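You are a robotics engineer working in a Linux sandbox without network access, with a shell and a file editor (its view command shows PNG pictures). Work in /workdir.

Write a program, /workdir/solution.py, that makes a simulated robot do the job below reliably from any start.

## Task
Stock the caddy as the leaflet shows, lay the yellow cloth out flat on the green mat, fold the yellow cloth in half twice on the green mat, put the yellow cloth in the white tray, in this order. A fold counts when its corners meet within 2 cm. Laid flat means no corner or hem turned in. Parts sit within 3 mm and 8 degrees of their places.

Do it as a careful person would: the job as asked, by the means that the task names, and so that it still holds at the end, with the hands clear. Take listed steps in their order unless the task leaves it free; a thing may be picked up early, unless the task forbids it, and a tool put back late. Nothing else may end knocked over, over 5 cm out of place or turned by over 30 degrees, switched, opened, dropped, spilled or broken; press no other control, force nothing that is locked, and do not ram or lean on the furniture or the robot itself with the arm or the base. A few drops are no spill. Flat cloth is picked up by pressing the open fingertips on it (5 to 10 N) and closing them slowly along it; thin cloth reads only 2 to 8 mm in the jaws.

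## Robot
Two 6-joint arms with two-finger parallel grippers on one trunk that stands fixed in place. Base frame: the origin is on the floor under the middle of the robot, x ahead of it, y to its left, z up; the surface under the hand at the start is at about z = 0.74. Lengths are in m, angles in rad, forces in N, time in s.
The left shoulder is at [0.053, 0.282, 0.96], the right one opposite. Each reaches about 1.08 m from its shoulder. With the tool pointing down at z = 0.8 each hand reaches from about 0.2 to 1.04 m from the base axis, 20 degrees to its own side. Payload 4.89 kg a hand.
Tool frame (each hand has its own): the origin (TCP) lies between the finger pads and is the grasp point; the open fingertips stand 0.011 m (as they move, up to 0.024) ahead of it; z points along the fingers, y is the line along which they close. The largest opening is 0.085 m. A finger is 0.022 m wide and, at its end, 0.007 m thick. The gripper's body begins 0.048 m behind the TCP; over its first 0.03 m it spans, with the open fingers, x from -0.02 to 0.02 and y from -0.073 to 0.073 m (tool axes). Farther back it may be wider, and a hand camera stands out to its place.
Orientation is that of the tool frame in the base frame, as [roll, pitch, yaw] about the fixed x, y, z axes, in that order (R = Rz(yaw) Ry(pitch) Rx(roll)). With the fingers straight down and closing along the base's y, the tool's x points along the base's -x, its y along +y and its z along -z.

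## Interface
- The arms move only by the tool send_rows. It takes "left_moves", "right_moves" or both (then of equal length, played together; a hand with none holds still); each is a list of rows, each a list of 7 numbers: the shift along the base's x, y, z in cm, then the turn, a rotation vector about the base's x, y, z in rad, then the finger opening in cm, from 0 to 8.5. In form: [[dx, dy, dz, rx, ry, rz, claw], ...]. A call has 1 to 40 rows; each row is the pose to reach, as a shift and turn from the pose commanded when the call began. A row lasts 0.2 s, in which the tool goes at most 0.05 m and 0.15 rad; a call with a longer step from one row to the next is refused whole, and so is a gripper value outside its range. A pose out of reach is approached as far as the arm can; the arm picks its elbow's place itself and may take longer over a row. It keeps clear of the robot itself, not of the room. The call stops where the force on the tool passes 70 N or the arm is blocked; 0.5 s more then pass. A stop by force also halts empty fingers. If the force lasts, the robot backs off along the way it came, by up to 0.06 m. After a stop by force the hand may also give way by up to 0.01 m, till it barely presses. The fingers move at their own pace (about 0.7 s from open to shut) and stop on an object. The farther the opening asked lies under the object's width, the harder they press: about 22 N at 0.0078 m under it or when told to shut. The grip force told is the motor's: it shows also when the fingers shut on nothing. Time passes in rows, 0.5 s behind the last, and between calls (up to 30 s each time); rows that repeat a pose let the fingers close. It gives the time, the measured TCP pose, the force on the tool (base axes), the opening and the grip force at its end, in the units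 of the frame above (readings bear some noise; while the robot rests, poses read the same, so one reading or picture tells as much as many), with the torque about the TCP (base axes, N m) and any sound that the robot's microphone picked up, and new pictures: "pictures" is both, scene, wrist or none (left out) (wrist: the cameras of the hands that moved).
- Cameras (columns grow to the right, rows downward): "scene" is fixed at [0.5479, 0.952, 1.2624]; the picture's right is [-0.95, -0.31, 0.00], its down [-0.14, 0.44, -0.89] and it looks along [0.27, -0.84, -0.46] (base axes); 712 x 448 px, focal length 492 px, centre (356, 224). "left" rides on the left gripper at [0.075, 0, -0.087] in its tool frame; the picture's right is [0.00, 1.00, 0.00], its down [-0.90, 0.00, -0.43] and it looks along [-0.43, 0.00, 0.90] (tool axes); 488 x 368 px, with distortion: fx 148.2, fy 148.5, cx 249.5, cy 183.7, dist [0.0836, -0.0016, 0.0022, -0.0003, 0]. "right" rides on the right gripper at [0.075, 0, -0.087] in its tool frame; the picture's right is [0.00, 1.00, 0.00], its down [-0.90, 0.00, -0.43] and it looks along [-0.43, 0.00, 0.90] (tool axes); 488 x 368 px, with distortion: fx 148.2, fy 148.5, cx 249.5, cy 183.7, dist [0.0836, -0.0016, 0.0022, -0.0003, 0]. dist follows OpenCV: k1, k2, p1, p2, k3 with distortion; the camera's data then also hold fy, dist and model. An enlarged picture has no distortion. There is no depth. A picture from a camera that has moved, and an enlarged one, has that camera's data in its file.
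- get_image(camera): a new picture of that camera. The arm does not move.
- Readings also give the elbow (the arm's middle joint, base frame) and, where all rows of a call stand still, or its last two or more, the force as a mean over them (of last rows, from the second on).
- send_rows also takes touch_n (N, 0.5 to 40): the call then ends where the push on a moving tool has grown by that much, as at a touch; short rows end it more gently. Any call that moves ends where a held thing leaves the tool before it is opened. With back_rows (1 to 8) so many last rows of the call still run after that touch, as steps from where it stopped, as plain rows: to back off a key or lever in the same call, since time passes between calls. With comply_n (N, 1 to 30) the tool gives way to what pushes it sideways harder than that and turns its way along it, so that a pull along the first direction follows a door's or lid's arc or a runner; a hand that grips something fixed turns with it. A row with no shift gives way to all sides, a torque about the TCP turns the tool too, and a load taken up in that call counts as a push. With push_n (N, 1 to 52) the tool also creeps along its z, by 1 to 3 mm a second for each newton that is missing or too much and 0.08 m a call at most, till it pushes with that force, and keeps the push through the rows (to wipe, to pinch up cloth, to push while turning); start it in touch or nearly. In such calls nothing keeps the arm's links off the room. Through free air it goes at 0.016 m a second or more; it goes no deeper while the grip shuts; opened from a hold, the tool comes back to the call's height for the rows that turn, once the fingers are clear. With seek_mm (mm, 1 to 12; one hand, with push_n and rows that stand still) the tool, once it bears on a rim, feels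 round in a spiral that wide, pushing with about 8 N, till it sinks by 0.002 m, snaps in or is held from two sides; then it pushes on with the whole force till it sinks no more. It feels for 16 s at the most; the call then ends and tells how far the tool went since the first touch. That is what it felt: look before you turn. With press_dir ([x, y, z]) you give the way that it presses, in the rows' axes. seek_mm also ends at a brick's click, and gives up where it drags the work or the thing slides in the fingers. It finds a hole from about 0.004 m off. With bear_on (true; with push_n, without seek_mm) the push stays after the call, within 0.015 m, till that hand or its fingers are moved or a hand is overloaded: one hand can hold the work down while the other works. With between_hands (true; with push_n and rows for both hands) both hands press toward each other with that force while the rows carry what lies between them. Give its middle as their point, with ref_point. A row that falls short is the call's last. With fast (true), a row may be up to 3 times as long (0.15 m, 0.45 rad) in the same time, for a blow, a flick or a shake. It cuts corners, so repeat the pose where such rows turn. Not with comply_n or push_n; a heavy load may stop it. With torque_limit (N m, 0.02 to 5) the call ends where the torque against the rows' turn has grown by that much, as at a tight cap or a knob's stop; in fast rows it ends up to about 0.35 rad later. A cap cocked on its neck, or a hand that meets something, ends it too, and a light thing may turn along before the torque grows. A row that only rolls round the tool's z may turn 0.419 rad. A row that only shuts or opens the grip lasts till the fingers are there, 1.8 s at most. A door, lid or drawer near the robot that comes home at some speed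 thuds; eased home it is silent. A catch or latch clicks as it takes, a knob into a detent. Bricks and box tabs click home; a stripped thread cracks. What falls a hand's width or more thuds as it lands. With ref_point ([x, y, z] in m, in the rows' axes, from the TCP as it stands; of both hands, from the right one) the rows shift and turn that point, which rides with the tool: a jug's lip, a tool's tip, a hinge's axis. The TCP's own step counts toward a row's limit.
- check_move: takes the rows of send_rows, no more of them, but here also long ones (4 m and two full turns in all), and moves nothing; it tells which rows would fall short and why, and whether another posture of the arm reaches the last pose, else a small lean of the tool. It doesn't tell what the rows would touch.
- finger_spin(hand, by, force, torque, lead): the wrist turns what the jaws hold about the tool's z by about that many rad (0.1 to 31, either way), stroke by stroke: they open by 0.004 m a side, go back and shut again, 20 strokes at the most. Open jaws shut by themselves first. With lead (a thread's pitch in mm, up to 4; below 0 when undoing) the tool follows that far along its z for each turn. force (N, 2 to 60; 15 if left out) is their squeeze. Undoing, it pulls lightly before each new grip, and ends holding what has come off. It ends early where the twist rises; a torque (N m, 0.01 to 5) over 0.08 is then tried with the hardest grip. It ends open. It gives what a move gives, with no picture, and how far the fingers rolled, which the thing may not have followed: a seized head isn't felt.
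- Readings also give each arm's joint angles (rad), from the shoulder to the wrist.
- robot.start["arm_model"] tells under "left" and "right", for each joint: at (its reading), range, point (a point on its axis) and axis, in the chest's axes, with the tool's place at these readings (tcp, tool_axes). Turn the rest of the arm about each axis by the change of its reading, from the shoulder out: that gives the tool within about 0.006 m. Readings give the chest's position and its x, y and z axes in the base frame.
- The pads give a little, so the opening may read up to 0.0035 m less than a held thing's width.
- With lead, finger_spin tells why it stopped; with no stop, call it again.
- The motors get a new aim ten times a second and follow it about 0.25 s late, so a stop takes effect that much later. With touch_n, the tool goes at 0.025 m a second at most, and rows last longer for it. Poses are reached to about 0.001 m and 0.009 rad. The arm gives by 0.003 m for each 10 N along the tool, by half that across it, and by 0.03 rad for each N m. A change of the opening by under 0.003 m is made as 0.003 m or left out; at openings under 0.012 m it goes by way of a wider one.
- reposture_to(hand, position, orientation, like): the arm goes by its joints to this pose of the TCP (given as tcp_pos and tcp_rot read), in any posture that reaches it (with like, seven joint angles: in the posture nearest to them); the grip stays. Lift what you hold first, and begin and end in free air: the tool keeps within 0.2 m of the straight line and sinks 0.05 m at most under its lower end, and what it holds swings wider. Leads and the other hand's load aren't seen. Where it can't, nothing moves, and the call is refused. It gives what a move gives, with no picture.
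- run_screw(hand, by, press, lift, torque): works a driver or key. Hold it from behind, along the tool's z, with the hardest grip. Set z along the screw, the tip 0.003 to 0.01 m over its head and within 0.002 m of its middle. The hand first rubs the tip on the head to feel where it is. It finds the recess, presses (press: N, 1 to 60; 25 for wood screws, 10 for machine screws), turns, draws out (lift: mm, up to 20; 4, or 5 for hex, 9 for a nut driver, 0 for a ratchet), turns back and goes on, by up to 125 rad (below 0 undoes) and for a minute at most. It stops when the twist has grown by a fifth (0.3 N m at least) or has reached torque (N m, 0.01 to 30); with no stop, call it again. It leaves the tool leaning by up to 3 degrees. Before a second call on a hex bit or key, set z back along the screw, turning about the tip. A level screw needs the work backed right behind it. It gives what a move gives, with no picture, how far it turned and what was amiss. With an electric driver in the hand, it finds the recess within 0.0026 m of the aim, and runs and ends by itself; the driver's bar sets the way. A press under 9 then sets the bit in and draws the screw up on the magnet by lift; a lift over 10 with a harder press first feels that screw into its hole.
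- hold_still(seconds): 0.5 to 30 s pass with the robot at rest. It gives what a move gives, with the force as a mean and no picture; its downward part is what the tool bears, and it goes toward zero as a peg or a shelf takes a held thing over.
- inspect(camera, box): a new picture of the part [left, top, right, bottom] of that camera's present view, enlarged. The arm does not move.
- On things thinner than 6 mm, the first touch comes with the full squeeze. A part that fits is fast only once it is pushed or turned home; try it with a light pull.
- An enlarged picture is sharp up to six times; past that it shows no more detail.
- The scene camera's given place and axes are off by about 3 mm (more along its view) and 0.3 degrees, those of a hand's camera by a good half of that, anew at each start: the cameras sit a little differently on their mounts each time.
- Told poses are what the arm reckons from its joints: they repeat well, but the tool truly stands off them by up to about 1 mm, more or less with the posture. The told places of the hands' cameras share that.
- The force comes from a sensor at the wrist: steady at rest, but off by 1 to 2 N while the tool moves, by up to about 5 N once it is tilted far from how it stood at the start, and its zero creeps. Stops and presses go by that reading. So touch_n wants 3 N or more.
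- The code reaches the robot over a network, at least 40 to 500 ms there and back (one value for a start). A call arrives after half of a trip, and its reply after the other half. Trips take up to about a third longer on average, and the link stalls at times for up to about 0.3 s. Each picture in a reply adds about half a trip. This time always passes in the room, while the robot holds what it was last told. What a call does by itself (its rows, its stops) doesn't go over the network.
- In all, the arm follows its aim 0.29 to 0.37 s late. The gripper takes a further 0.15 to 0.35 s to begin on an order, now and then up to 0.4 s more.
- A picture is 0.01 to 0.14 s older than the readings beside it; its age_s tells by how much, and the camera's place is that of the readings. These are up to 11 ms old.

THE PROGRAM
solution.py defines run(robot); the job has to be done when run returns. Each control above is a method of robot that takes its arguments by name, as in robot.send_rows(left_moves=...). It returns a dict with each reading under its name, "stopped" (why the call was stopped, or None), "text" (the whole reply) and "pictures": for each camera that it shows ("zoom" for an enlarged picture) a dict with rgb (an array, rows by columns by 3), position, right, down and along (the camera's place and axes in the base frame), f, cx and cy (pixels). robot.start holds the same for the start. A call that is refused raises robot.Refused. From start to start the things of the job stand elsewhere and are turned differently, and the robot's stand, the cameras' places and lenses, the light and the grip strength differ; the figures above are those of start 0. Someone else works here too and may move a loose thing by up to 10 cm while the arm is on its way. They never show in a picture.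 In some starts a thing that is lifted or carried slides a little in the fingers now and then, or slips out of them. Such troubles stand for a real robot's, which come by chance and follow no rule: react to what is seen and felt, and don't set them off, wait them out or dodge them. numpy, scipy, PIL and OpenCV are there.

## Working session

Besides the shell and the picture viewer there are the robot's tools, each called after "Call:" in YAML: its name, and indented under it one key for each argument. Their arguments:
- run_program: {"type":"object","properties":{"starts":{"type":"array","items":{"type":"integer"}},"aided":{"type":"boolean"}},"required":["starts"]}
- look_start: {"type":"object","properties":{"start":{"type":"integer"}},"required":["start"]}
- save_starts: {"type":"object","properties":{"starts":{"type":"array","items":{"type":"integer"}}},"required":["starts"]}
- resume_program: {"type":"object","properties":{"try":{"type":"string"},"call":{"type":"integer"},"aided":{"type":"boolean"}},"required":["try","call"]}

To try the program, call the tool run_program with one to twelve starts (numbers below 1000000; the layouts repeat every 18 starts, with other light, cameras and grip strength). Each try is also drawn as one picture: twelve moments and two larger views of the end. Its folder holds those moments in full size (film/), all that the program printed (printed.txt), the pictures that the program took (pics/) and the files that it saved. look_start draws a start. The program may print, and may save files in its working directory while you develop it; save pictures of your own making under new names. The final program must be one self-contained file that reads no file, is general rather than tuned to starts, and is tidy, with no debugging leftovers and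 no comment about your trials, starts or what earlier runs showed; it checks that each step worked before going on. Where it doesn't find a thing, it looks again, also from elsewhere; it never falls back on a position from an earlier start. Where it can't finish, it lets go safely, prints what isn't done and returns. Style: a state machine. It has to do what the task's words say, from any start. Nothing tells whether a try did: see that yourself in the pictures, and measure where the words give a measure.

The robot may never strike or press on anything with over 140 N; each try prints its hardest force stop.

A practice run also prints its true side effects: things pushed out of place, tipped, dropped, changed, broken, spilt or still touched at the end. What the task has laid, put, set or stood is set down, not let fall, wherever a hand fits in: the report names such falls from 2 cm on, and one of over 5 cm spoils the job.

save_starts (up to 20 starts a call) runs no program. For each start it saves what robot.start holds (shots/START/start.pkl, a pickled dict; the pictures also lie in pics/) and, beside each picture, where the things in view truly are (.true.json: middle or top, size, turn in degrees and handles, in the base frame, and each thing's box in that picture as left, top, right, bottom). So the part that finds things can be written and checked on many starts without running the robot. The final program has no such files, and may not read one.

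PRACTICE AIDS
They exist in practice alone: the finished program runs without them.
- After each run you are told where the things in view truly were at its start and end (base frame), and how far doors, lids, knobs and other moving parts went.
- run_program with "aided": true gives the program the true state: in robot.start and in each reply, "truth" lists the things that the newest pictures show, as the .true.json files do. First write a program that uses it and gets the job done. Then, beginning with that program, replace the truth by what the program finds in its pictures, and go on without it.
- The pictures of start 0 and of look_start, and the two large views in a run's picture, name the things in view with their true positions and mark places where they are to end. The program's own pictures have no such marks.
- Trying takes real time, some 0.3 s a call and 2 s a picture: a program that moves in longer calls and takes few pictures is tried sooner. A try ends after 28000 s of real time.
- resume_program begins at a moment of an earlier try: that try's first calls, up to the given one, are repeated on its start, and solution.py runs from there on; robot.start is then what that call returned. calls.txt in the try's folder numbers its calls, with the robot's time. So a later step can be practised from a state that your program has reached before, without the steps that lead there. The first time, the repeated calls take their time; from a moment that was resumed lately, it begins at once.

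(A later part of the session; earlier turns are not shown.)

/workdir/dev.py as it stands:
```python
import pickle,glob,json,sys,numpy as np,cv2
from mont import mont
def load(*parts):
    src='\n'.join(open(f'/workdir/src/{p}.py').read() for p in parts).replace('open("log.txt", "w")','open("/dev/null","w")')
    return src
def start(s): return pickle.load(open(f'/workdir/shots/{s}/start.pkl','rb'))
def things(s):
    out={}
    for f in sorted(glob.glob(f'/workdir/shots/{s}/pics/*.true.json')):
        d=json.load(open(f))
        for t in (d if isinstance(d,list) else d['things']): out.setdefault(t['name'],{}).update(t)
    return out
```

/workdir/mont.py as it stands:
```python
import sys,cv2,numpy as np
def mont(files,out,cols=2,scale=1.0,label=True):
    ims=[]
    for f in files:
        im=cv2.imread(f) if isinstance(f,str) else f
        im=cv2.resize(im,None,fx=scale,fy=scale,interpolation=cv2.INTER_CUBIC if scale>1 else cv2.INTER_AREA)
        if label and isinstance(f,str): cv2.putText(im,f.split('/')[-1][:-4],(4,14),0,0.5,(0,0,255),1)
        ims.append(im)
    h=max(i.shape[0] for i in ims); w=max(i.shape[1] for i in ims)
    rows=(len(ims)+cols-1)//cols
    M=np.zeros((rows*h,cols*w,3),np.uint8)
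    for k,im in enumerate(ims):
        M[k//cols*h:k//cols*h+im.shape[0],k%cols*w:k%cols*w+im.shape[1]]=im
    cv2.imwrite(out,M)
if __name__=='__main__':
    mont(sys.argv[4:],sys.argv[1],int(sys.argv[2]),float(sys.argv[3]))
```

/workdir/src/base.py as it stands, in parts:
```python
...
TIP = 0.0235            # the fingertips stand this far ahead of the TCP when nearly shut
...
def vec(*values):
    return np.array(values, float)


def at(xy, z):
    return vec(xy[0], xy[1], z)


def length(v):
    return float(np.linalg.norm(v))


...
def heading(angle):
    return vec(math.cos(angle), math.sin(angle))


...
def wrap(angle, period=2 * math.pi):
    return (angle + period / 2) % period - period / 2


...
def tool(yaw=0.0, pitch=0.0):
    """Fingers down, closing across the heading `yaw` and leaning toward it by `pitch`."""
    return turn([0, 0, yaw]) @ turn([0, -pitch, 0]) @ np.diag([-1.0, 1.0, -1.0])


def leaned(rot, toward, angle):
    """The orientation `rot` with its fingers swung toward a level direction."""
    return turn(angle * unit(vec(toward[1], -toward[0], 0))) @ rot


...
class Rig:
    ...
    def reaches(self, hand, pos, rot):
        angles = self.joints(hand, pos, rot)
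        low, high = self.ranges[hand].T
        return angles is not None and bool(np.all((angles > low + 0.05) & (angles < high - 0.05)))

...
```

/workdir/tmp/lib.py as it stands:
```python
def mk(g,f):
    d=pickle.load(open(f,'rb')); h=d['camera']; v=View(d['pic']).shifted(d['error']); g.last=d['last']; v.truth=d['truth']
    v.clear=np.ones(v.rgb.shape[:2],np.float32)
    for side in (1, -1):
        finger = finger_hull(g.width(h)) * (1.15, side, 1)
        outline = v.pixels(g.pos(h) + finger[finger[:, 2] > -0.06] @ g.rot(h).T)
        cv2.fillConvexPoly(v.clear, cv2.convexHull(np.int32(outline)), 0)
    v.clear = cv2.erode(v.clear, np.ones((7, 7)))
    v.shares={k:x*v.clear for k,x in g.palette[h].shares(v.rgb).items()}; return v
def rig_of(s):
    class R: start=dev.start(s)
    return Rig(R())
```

View /workdir/tmp/m.png

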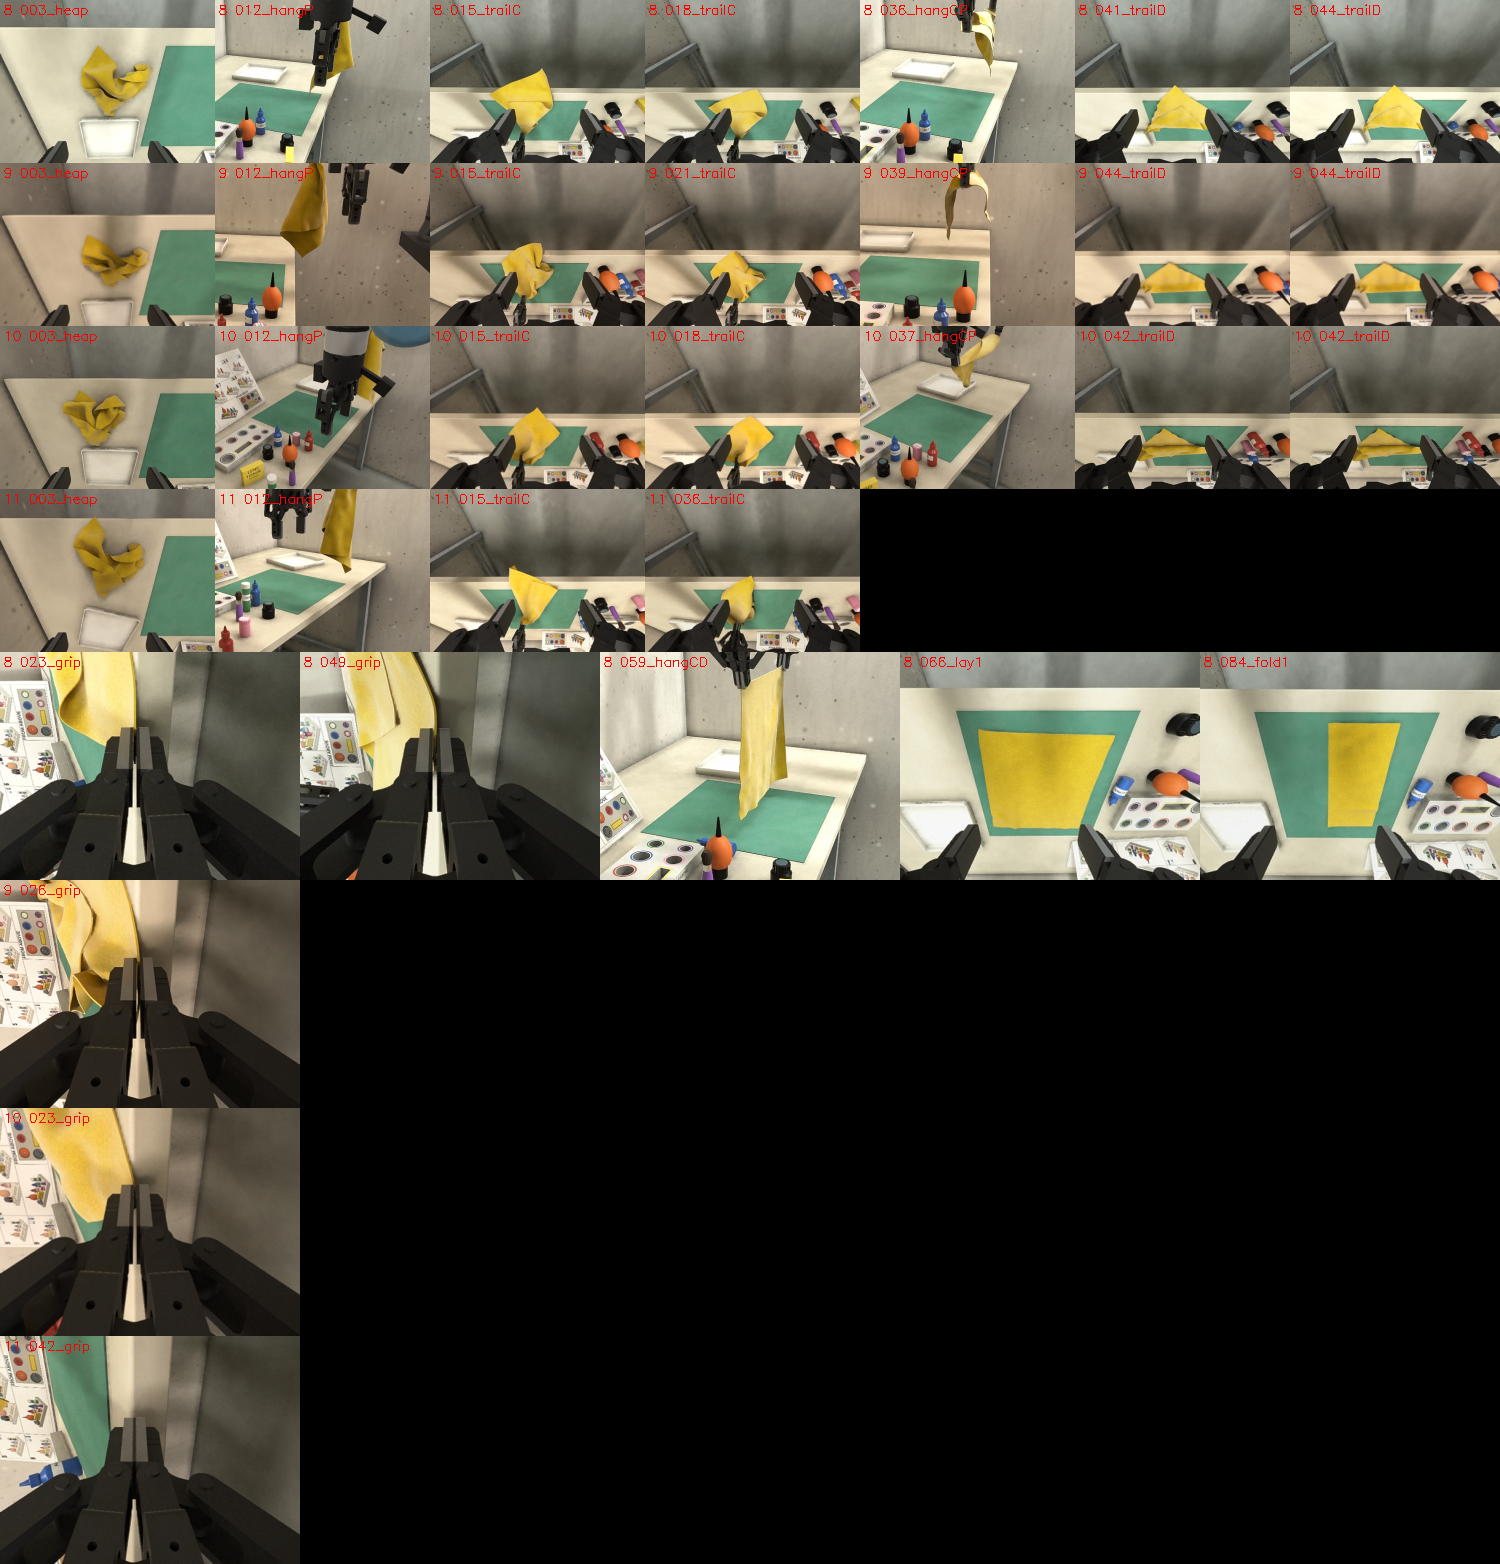

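```bash
cd /workdir && cat > tmp/t7.py <<'EOF'
import dev, numpy as np
exec(dev.load('base','colour')); exec(open('tmp/lib.py').read())
for s in range(18):
    g=rig_of(s); T=dev.things(s); t=T['white tray']; c=vec(*t['top'][:2]); a=wrap(math.radians(t['yaw']),math.pi/2)
    m=T.get('green mat',{}).get('top')
    out=[]
    for k in (0,-1):
        for dev_ in (0,-.25,.25):
            gdir=-math.pi/4+a+k*math.pi/2+dev_
            need=[]
            for d,z in ((-0.15,0.785),(0.068,0.752)):
                p=at(c+d*heading(gdir),z); 
                for l in np.arange(0,1.4,.02):
                    r=leaned(tool(gdir),(p-g.shoulder['right'])[:2],l)
                    if g.reaches('right',p-TIP*r[:,2],r): break
                need.append(l)
            out.append(f"{math.degrees(gdir):.0f}:{need[0]:.2f}/{need[1]:.2f}")
    print(s,c,m and m[:2],'r %.3f'%length(c-g.shoulder['right'][:2]),'a %.0f'%math.degrees(a),*out)
EOF
python3 - < tmp/t7.py; grep -h "^pull" runs/012_start{8,9}/log.txt | awk '{printf "%s:%.1f ",$2,$3}'
```

```text
0 [ 0.999 -0.338] [0.82, -0.02] r 0.943 a 20 -25:0.00/0.36 -39:0.00/0.30 -11:0.00/0.38 -115:0.46/0.00 -129:0.62/0.00 -101:0.32/0.04
1 [ 1.061 -0.327] None r 1.005 a 7 -38:0.00/0.64 -52:0.08/0.56 -24:0.00/0.72 -128:1.38/0.18 -142:1.38/0.12 -114:0.92/0.24
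2 [ 1.053 -0.322] [0.82, -0.02] r 0.998 a 35 -10:0.00/0.70 -24:0.00/0.66 4:0.00/0.72 -100:0.58/0.26 -114:0.84/0.20 -86:0.40/0.34
3 [ 1.005 -0.379] [0.82, -0.07] r 0.946 a 2 -43:0.00/0.32 -57:0.00/0.26 -29:0.00/0.36 -133:0.66/0.00 -147:0.82/0.00 -119:0.50/0.00
4 [ 1.015 -0.374] [0.82, -0.07] r 0.956 a 11 -34:0.00/0.40 -48:0.00/0.34 -20:0.00/0.44 -124:0.62/0.02 -138:0.80/0.00 -110:0.46/0.06
5 [ 1.092 -0.367] [0.87, -0.07] r 1.033 a 22 -23:0.00/1.38 -37:0.04/1.38 -9:0.00/1.38 -113:1.38/0.36 -127:1.38/0.30 -99:0.78/0.44
6 [ 1.028 -0.371] [0.87, -0.02] r 0.969 a 17 -28:0.00/0.48 -42:0.00/0.42 -14:0.00/0.52 -118:0.62/0.08 -132:0.84/0.02 -104:0.44/0.14
7 [ 1.007 -0.346] [0.87, -0.02] r 0.950 a 7 -38:0.00/0.34 -52:0.00/0.30 -24:0.00/0.40 -128:0.64/0.00 -142:0.82/0.00 -114:0.48/0.02
8 [ 0.958 -0.396] [0.82, -0.07] r 0.898 a 1 -44:0.00/0.12 -58:0.00/0.08 -30:0.00/0.16 -134:0.40/0.00 -148:0.50/0.00 -120:0.28/0.00
9 [ 1.056 -0.307] [0.87, 0.03] r 1.002 a 2 -43:0.00/0.60 -57:0.12/0.52 -29:0.00/0.66 -133:1.38/0.14 -147:1.38/0.10 -119:1.38/0.20
10 [ 0.981 -0.402] [0.87, -0.07] r 0.921 a -2 -47:0.00/0.20 -61:0.00/0.16 -33:0.00/0.24 -137:0.52/0.00 -151:0.64/0.00 -123:0.40/0.00
11 [ 0.976 -0.361] [0.82, -0.02] r 0.918 a -15 -60:0.00/0.14 -74:0.00/0.08 -46:0.00/0.18 -150:0.62/0.00 -164:0.70/0.00 -136:0.52/0.00
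12 [ 0.992 -0.363] [0.82, -0.02] r 0.934 a 11 -34:0.00/0.30 -48:0.00/0.24 -20:0.00/0.32 -124:0.50/0.00 -138:0.64/0.00 -110:0.36/0.00
13 [ 1.002 -0.316] [0.87, 0.03] r 0.948 a -17 -62:0.00/0.24 -76:0.10/0.16 -48:0.00/0.30 -152:1.00/0.00 -166:1.38/0.00 -138:0.76/0.00
14 [ 0.988 -0.386] [0.82, -0.07] r 0.929 a 21 -24:0.00/0.30 -38:0.00/0.26 -10:0.00/0.32 -114:0.36/0.00 -128:0.50/0.00 -100:0.22/0.02
15 [ 0.974 -0.36 ] [0.82, -0.02] r 0.916 a -5 -50:0.00/0.16 -64:0.00/0.10 -36:0.00/0.22 -140:0.54/0.00 -154:0.64/0.00 -126:0.42/0.00
16 [ 0.998 -0.416] [0.87, -0.07] r 0.938 a -4 -49:0.00/0.28 -63:0.00/0.22 -35:0.00/0.32 -139:0.64/0.00 -153:0.78/0.00 -125:0.50/0.00
17 [ 0.947 -0.345] [0.82, -0.02] r 0.890 a 13 -32:0.00/0.12 -46:0.00/0.08 -18:0.00/0.14 -122:0.30/0.00 -136:0.40/0.00 -108:0.18/0.00
0.3036:-0.1 0.3106:0.4 0.3176:0.2 0.3246:0.3 0.3316:0.4 0.3386:0.6 0.3456:1.0 0.3526:1.8 0.247:0.2 0.254:0.7 0.261:0.4 0.268:0.2 0.275:2.2 0.2814:0.1 0.2884:3.2 0.2651:-0.2 0.2721:-0.5 0.2791:0.1 0.2861:0.3 0.2931:0.6 0.3001:0.8 0.3071:1.1 0.3141:1.8 
```

```bash
cd /workdir && ls && ls src tmp && wc -l src/*.py && cat build.py
```

```text
build.py
dev.py
mont.py
pics
runs
shots
solution.py
src
start0
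t1.py
t2.py
t3.py
t4.py
tmp
zr.py
zs.py
zz.py
src:
base.py
base0.py
cl3.py
cl4.py
cl5.py
clv.py
colour.py
exp1.py
exp10.py
exp11.py
exp12.py
exp13.py
exp14.py
exp15.py
exp16.py
exp17.py
exp18.py
exp19.py
exp2.py
exp20.py
exp3.py
exp4.py
exp5.py
exp6.py
exp7.py
exp8.py
exp9.py
f2.py
items.py
keys.py
res.py
st.py
stock.py

tmp:
lib.py
m.png
m1.png
prof.py
sheet0.png
sheet1.png
sheet2.png
t1.py
t2.py
t3.py
t4.py
t5.py
t6.py
t7.py
   298 src/base.py
    80 src/base0.py
   239 src/cl3.py
   233 src/cl4.py
   259 src/cl5.py
    48 src/clv.py
    36 src/colour.py
    25 src/exp1.py
    22 src/exp10.py
    28 src/exp11.py
    30 src/exp12.py
    44 src/exp13.py
    35 src/exp14.py
    37 src/exp15.py
    41 src/exp16.py
    31 src/exp17.py
    30 src/exp18.py
    21 src/exp19.py
    93 src/exp2.py
    24 src/exp20.py
   213 src/exp3.py
    24 src/exp4.py
    29 src/exp5.py
    51 src/exp6.py
    16 src/exp7.py
    24 src/exp8.py
    49 src/exp9.py
    23 src/f2.py
   173 src/items.py
     1 src/keys.py
    12 src/res.py
     1 src/st.py
   219 src/stock.py
  2489 total
import sys,re
final='--final' in sys.argv
parts=[a for a in sys.argv[1:] if not a.startswith('--')]
txt='\n\n'.join(open(f'src/{p}.py').read() for p in parts)
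if final:
    txt='\n'.join(l for l in txt.split('\n') if not l.rstrip().endswith('#dbg'))
    txt=re.sub(r'\n{4,}','\n\n\n',txt)
open('solution.py','w').write(txt)
compile(txt,'solution.py','exec')
print('built',len(txt.split('\n')),'lines')
```

```bash
cd /workdir && cat src/base.py src/colour.py
```

```text
import copy
import math
import pickle, time  #dbg

import cv2
import numpy as np
from scipy import ndimage, optimize
from scipy.spatial.transform import Rotation

HANDS = ("left", "right")
SIDES = {"left": 1, "right": -1}
TABLE_Z = 0.74
OPEN = 0.085
TIP = 0.0235            # the fingertips stand this far ahead of the TCP when nearly shut
CAMERA_IN_TOOL = np.array([0.075, 0.0, -0.087])
UP = np.array([0.0, 0.0, 1.0])


_log = open("log.txt", "w")  #dbg
def log(*a):  #dbg
    with np.printoptions(precision=4, suppress=True, linewidth=200):  #dbg
        print(*[round(float(x), 4) if isinstance(x, (float, np.floating)) else x for x in a], file=_log, flush=True)  #dbg
class Failure(Exception):
    """A step could not be done."""


# ---------------------------------------------------------------- geometry

def vec(*values):
    return np.array(values, float)


def at(xy, z):
    return vec(xy[0], xy[1], z)


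def length(v):
    return float(np.linalg.norm(v))


def unit(v):
    return np.asarray(v, float) / max(length(v), 1e-9)


def heading(angle):
    return vec(math.cos(angle), math.sin(angle))


def bearing(v):
    return math.atan2(v[1], v[0])


def across(v):
    return vec(-v[1], v[0])


def wrap(angle, period=2 * math.pi):
    return (angle + period / 2) % period - period / 2


def turn(rotvec):
    return Rotation.from_rotvec(np.asarray(rotvec, float)).as_matrix()


def turn_between(a, b):
    return Rotation.from_matrix(b @ a.T).as_rotvec()


def tool(yaw=0.0, pitch=0.0):
    """Fingers down, closing across the heading `yaw` and leaning toward it by `pitch`."""
    return turn([0, 0, yaw]) @ turn([0, -pitch, 0]) @ np.diag([-1.0, 1.0, -1.0])


def leaned(rot, toward, angle):
    """The orientation `rot` with its fingers swung toward a level direction."""
    return turn(angle * unit(vec(toward[1], -toward[0], 0))) @ rot


def fingertip(opening):
    """How far the fingertips stand ahead of the TCP at an opening."""
    return 0.024 - 0.057 + math.sqrt(0.057 ** 2 - (opening / 2 - 0.007) ** 2)


def finger_hull(opening):
    """Points on one finger and its links, in the tool frame."""
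    half, tip = opening / 2, fingertip(opening)
    side = [(half, tip, 0.011), (half + 0.007, tip, 0.011), (half + 0.013, tip - 0.008, 0.011),
            (half + 0.014, tip - 0.02, 0.011), (half + 0.016, tip - 0.036, 0.014), (half + 0.03, tip - 0.044, 0.008),
            (half + 0.031, tip - 0.054, 0.008), (0.067, -0.068, 0.008), (half + 0.004, tip - 0.042, 0.02)]
    return np.array([(s * x, y, z) for y, z, x in side for s in (-1, 0, 1)])


def hand_hull(opening):
    """Points on the fingers, the palm, the box beside it and the camera, in the tool frame."""
    finger = finger_hull(opening)
    boxes = [box_points((-0.02, -0.035), (0.02, 0.035), -0.048), box_points((-0.035, -0.015), (0.035, 0.015), -0.062),
             box_points((-0.058, -0.017), (-0.04, 0.017), -0.078), box_points((0.062, -0.014), (0.09, 0.014), -0.078),
             box_points((0.08, -0.014), (0.099, 0.014), -0.1)]
    return np.vstack([finger, finger * (1, -1, 1), *boxes])


# ---------------------------------------------------------------- pictures

class View:
    """A picture with its camera's geometry."""

    def __init__(self, picture):
        self.rgb = picture.get("rgb")
        self.position = vec(*picture["position"])
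        self.axes = np.array([picture["right"], picture["down"], picture["along"]], float)
        self.focal = vec(picture["f"], picture.get("fy", picture["f"]))
        self.centre = vec(picture["cx"], picture["cy"])
        self.dist = picture.get("dist")

    def pixels(self, points):
        local = (np.asarray(points, float) - self.position) @ self.axes.T
        xy = local[..., :2] / np.maximum(local[..., 2:], 1e-3)
        if self.dist is not None:
            k1, k2, p1, p2 = self.dist[:4]
            xy = np.clip(xy, -3, 3)
            x, y = xy[..., 0], xy[..., 1]
            r2 = x * x + y * y
            gain = 1 + k1 * r2 + k2 * r2 * r2
            xy = np.stack([x * gain + 2 * p1 * x * y + p2 * (r2 + 2 * x * x),
                           y * gain + p1 * (r2 + 2 * y * y) + 2 * p2 * x * y], -1)
        return xy * self.focal + self.centre - 0.5

    def rays(self, pixels):
        xy = (np.asarray(pixels, float) + 0.5 - self.centre) / self.focal
        if self.dist is not None:
            xy = cv2.undistortPoints(xy.reshape(-1, 1, 2), np.eye(3), vec(*self.dist)).reshape(xy.shape)
        return np.concatenate([xy, np.ones_like(xy[..., :1])], -1) @ self.axes

    def on_level(self, pixels, z):
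        rays = self.rays(pixels)
        return self.position + rays * ((z - self.position[2]) / np.minimum(rays[..., 2:], -1e-3))

    def sample(self, points, layer=None):
        """The picture, or a layer drawn from it, at a grid of points; zero where they lie outside it."""
        uv = self.pixels(points).astype(np.float32)
        return cv2.remap(self.rgb if layer is None else layer, uv[..., 0], uv[..., 1], cv2.INTER_LINEAR)

    def shifted(self, error):
        """This view from a camera that is off by a shift and a turn, both in its own axes."""
        view = copy.copy(self)
        view.position, view.axes = self.position + error[:3] @ self.axes, turn(error[3:]).T @ self.axes
        return view


class Chart:
    """A picture redrawn as a plan of one level: rows run along x, columns along y."""

    def __init__(self, view, low, high, z, cell=0.001):
        self.view, self.low, self.cell, self.z = view, vec(*low), cell, z
        xs, ys = (np.arange(a, b, cell) for a, b in zip(low, high))
        self.points = np.stack([*np.meshgrid(xs, ys, indexing="ij"), np.full((len(xs), len(ys)), z)], -1)
        self.rgb = view.sample(self.points)

    def outline(self, mask):
        """The outer edge of the largest patch of `mask`, as points of the base frame."""
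        contours, _ = cv2.findContours(mask.astype(np.uint8), cv2.RETR_EXTERNAL, cv2.CHAIN_APPROX_NONE)
        if not contours:
            return None
        return self.low + max(contours, key=cv2.contourArea)[:, 0, ::-1] * self.cell


# ---------------------------------------------------------------- the robot

class Rig:
    """The robot, moved by absolute poses."""

    UPPER_ARM, FOREARM, WRIST_SIDE, WRIST_LINK, WRIST_TO_TCP = 0.425, 0.392, 0.134, 0.1, 0.242

    def __init__(self, robot):
        self.robot = robot
        self.last = robot.start
        self.grip = {h: min(OPEN, self.width(h)) for h in HANDS}
        chest = vec(*robot.start["chest position"])
        self.shoulder = {h: chest + robot.start["arm_model"][h]["point"][0] for h in HANDS}
        self.ranges = {h: np.delete(robot.start["arm_model"][h]["range"], 2, 0) for h in HANDS}
        self.lens = {h: View(robot.start["pictures"][h]) for h in HANDS}
        self.mount = {h: self.lens[h].axes @ self.rot(h) for h in HANDS}
        self.error = {h: np.zeros(6) for h in HANDS}
        self.palette = {h: Palette(self.lens[h], SIDES[h]) for h in HANDS}
        self.scene = View(robot.start["pictures"]["scene"])  #dbg
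        self.calls, self.truth = 0, robot.start.get("truth")  #dbg

    def pos(self, hand):
        return vec(*self.last[hand + "_tcp_pos"])

    def rot(self, hand):
        return Rotation.from_euler("xyz", self.last[hand + "_tcp_rot"]).as_matrix()

    def width(self, hand):
        return self.last[hand + "_grip_width"]

    def force(self, hand):
        return vec(*self.last[hand + "_contact_force"])

    def joints(self, hand, pos, rot):
        """The six joint angles for a pose, in the posture that the arm starts in; None out of reach."""
        side = -SIDES[hand]
        centre = pos - self.WRIST_TO_TCP * rot[:, 2] - self.shoulder[hand]
        swing = bearing(centre) - math.asin(side * self.WRIST_SIDE / max(length(centre[:2]), 0.15))
        ahead, normal = at(heading(swing), 0), at(across(heading(swing)), 0)
        link = unit(np.cross(rot[:, 2], normal))
        wrist = centre - self.WRIST_LINK * link - side * self.WRIST_SIDE * normal
        a, b, span = self.UPPER_ARM, self.FOREARM, length(wrist)
        if not 0.1 < span < a + b - 0.008:
            return None
        elbow = math.acos((span ** 2 - a * a - b * b) / (2 * a * b))
        lift = math.atan2(wrist @ ahead, wrist[2]) - math.atan2(b * math.sin(elbow), a + b * math.cos(elbow))
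        return vec(swing, lift, elbow, lift + elbow + math.atan2(link[2], link @ ahead),
                   math.acos(side * rot[:, 2] @ normal), math.atan2(rot[:, 1] @ link, -rot[:, 0] @ link))

    def reaches(self, hand, pos, rot):
        angles = self.joints(hand, pos, rot)
        low, high = self.ranges[hand].T
        return angles is not None and bool(np.all((angles > low + 0.05) & (angles < high - 0.05)))

    def within_reach(self, hand, pos, rot):
        """The orientation nearest to `rot`, leaning outward, in which the hand reaches `pos`."""
        outward = (pos - self.shoulder[hand])[:2]
        for angle in np.arange(0, 1.0, 0.02):
            if self.reaches(hand, pos, leaned(rot, outward, angle)):
                return leaned(rot, outward, angle)
        return rot

    def move(self, step=0.045, swing=0.13, grip_step=1.0, hold=0, **options):
        """Takes left= and right= lists of (position, orientation, opening); None keeps a value."""
        ways = {h: options.pop(h) for h in HANDS if h in options}
        now = {h: (self.pos(h), self.rot(h), self.grip[h]) for h in ways}
        base = dict(now)
        path = {h: [] for h in ways}
        for goals in zip(*ways.values()):
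            goal = {h: tuple(a if b is None else b for a, b in zip(now[h], g)) for h, g in zip(ways, goals)}
            spin = {h: turn_between(now[h][1], goal[h][1]) for h in ways}
            count = max(1, *(math.ceil(max(length(goal[h][0] - now[h][0]) / step, length(spin[h]) / swing,
                                           abs(goal[h][2] - now[h][2]) / grip_step) - 1e-6) for h in ways))
            for h in ways:
                (p, r, g), (p1, _, g1) = now[h], goal[h]
                path[h] += [(p + t * (p1 - p), turn(t * spin[h]) @ r, g + t * (g1 - g))
                            for t in np.arange(1, count + 1) / count]
            now = goal
        for h in ways:
            path[h] += path[h][-1:] * hold
        for first in range(0, len(path[next(iter(ways))]), 40):
            rows = {}
            for h in ways:
                part = path[h][first:first + 40]
                rows[h + "_moves"] = [[*map(float, 100 * (p - base[h][0])), *map(float, turn_between(base[h][1], r)),
                                       float(np.clip(100 * g, 0, 100 * OPEN))] for p, r, g in part]
                base[h], self.grip[h] = part[-1], part[-1][2]
            self.last = self.robot.send_rows(**rows, **options)
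            self.note(ways)  #dbg
            if self.last["stopped"]:
                break
        return self.last["stopped"]

    def note(self, hands):  #dbg
        self.calls += 1; L = self.last  #dbg
        extra = [l[:150] for l in L["text"].split("\n") if not l.startswith(("left_", "right_", "chest", "time", "left joints", "right joints"))]  #dbg
        log(f"  #{self.calls} t={L['time']}", *[f"{h[0]}:{L[h+'_tcp_pos']} F{L[h+'_contact_force']} w{L[h+'_grip_width']} g{L[h+'_finger_force']}" for h in hands], *extra)  #dbg
    def camera(self, hand, pos=None, rot=None):
        """The hand's camera, without a picture, at the present or a given pose."""
        pos, rot = (self.pos(hand), self.rot(hand)) if pos is None else (pos, rot)
        lens, axes = self.lens[hand], self.mount[hand] @ rot.T
        return View(dict(position=pos + rot @ CAMERA_IN_TOOL, right=axes[0], down=axes[1], along=axes[2],
                         f=lens.focal[0], fy=lens.focal[1], cx=lens.centre[0], cy=lens.centre[1], dist=lens.dist))

    def zoom(self, camera, points, tag=""):
        """An enlarged picture that holds the given points, with its pixels sorted by colour."""
        view = self.scene if camera == "scene" else self.camera(camera)
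        size = vec(*(self.scene if camera == "scene" else self.lens[camera]).rgb.shape[1::-1])
        uv = np.clip(view.pixels(points).reshape(-1, 2), 0, size)
        middle = (uv.min(0) + uv.max(0)) / 2
        half = size / 2 * np.clip((np.ptp(uv, axis=0) / size).max(), 1 / 6, 1)
        middle = np.clip(middle, half, size - half)
        reply = self.robot.inspect(camera=camera, box=[int(round(v)) for v in (*(middle - half), *(middle + half))])
        self.calls += 1; self.truth = reply.get("truth")  #dbg
        pickle.dump(dict(pic=reply["pictures"]["zoom"], truth=self.truth, camera=camera, error=self.error.get(camera), last={k: v for k, v in self.last.items() if k not in ("pictures", "truth")}), open(f"z{self.calls:03d}_{tag}.pkl", "wb"))  #dbg
        log(f"  #{self.calls} zoom {camera} {tag}")  #dbg
        if camera == "scene": return None  #dbg
        view = View(reply["pictures"]["zoom"]).shifted(self.error[camera])
        view.clear = np.ones(view.rgb.shape[:2], np.float32)
        for side in (1, -1):
            finger = finger_hull(self.width(camera)) * (1.15, side, 1)
            outline = view.pixels(self.pos(camera) + finger[finger[:, 2] > -0.06] @ self.rot(camera).T)
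            cv2.fillConvexPoly(view.clear, cv2.convexHull(np.int32(outline)), 0)
        view.clear = cv2.erode(view.clear, np.ones((7, 7)))
        view.shares = {name: share * view.clear for name, share in self.palette[camera].shares(view.rgb).items()}
        return view


def box_points(low, high, *levels):
    return np.array([(x, y, z) for x in (low[0], high[0]) for y in (low[1], high[1]) for z in levels])
def true_thing(rig, name):  #dbg
    return next((t for t in rig.truth or [] if t["name"] == name), None)  #dbg


# ---------------------------------------------------------------- colours

class Palette:
    """Sorts a camera's pixels by their tint against the bare bench. Gloss may wash a tint out."""

    # log red/green, log blue/green, log brightness; palest part of the tint; spread of the hue, of the brightness
    TINTS = {
        "bench": (0.0, 0.01, -0.2, 1, 0.06, 0.35), "floor": (-0.08, 0.12, -0.7, 0.3, 0.07, 0.3),
        "white": (-0.05, 0.1, 0.27, 0.8, 0.05, 0.1), "black": (-0.01, 0.03, -1.8, 1, 0.13, 0.45),
        "mat": (-0.47, -0.06, -0.45, 0.6, 0.045, 0.35), "green": (-0.62, -0.36, -0.75, 0.38, 0.055, 0.45),
        "orange": (0.65, -0.6, -0.6, 0.5, 0.09, 0.5), "red": (0.92, -0.05, -0.85, 0.5, 0.07, 0.5),
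        "blue": (-0.52, 0.66, -0.75, 0.45, 0.09, 0.5), "yellow": (0.07, -0.82, -0.4, 0.4, 0.07, 0.5),
        "pink": (0.38, 0.18, -0.45, 0.6, 0.06, 0.4), "purple": (0.35, 0.68, -0.8, 0.4, 0.06, 0.45),
    }

    def __init__(self, view, side):
        ys = sorted((0.2 * side, 0.55 * side))
        pixels = Chart(view, (0.66, ys[0]), (1.0, ys[1]), TABLE_Z, 0.003).rgb.reshape(-1, 3)
        self.bench = np.median(pixels[pixels.min(1) > 45], 0).astype(np.float32)

    def tint(self, rgb):
        shade = np.log((rgb.astype(np.float32) + 8) / (self.bench + 8))
        return np.stack([shade[..., 0] - shade[..., 1], shade[..., 2] - shade[..., 1], shade.mean(-1)], -1)

    def shares(self, rgb):
        """For each colour, how likely each pixel is to be of it."""
        red, blue, light = cv2.split(self.tint(rgb))
        odds = {}
        for name, (r, b, level, palest, hue_spread, spread) in self.TINTS.items():
            part = np.clip((red * r + blue * b) / (r * r + b * b), palest, 1.1)
            miss = ((red - part * r) ** 2 + (blue - part * b) ** 2) / hue_spread ** 2 + ((light - level) / spread) ** 2
            odds[name] = np.exp(-0.5 * miss)
        total = sum(odds.values()) + 1e-6
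        return {name: value / total for name, value in odds.items()}
```

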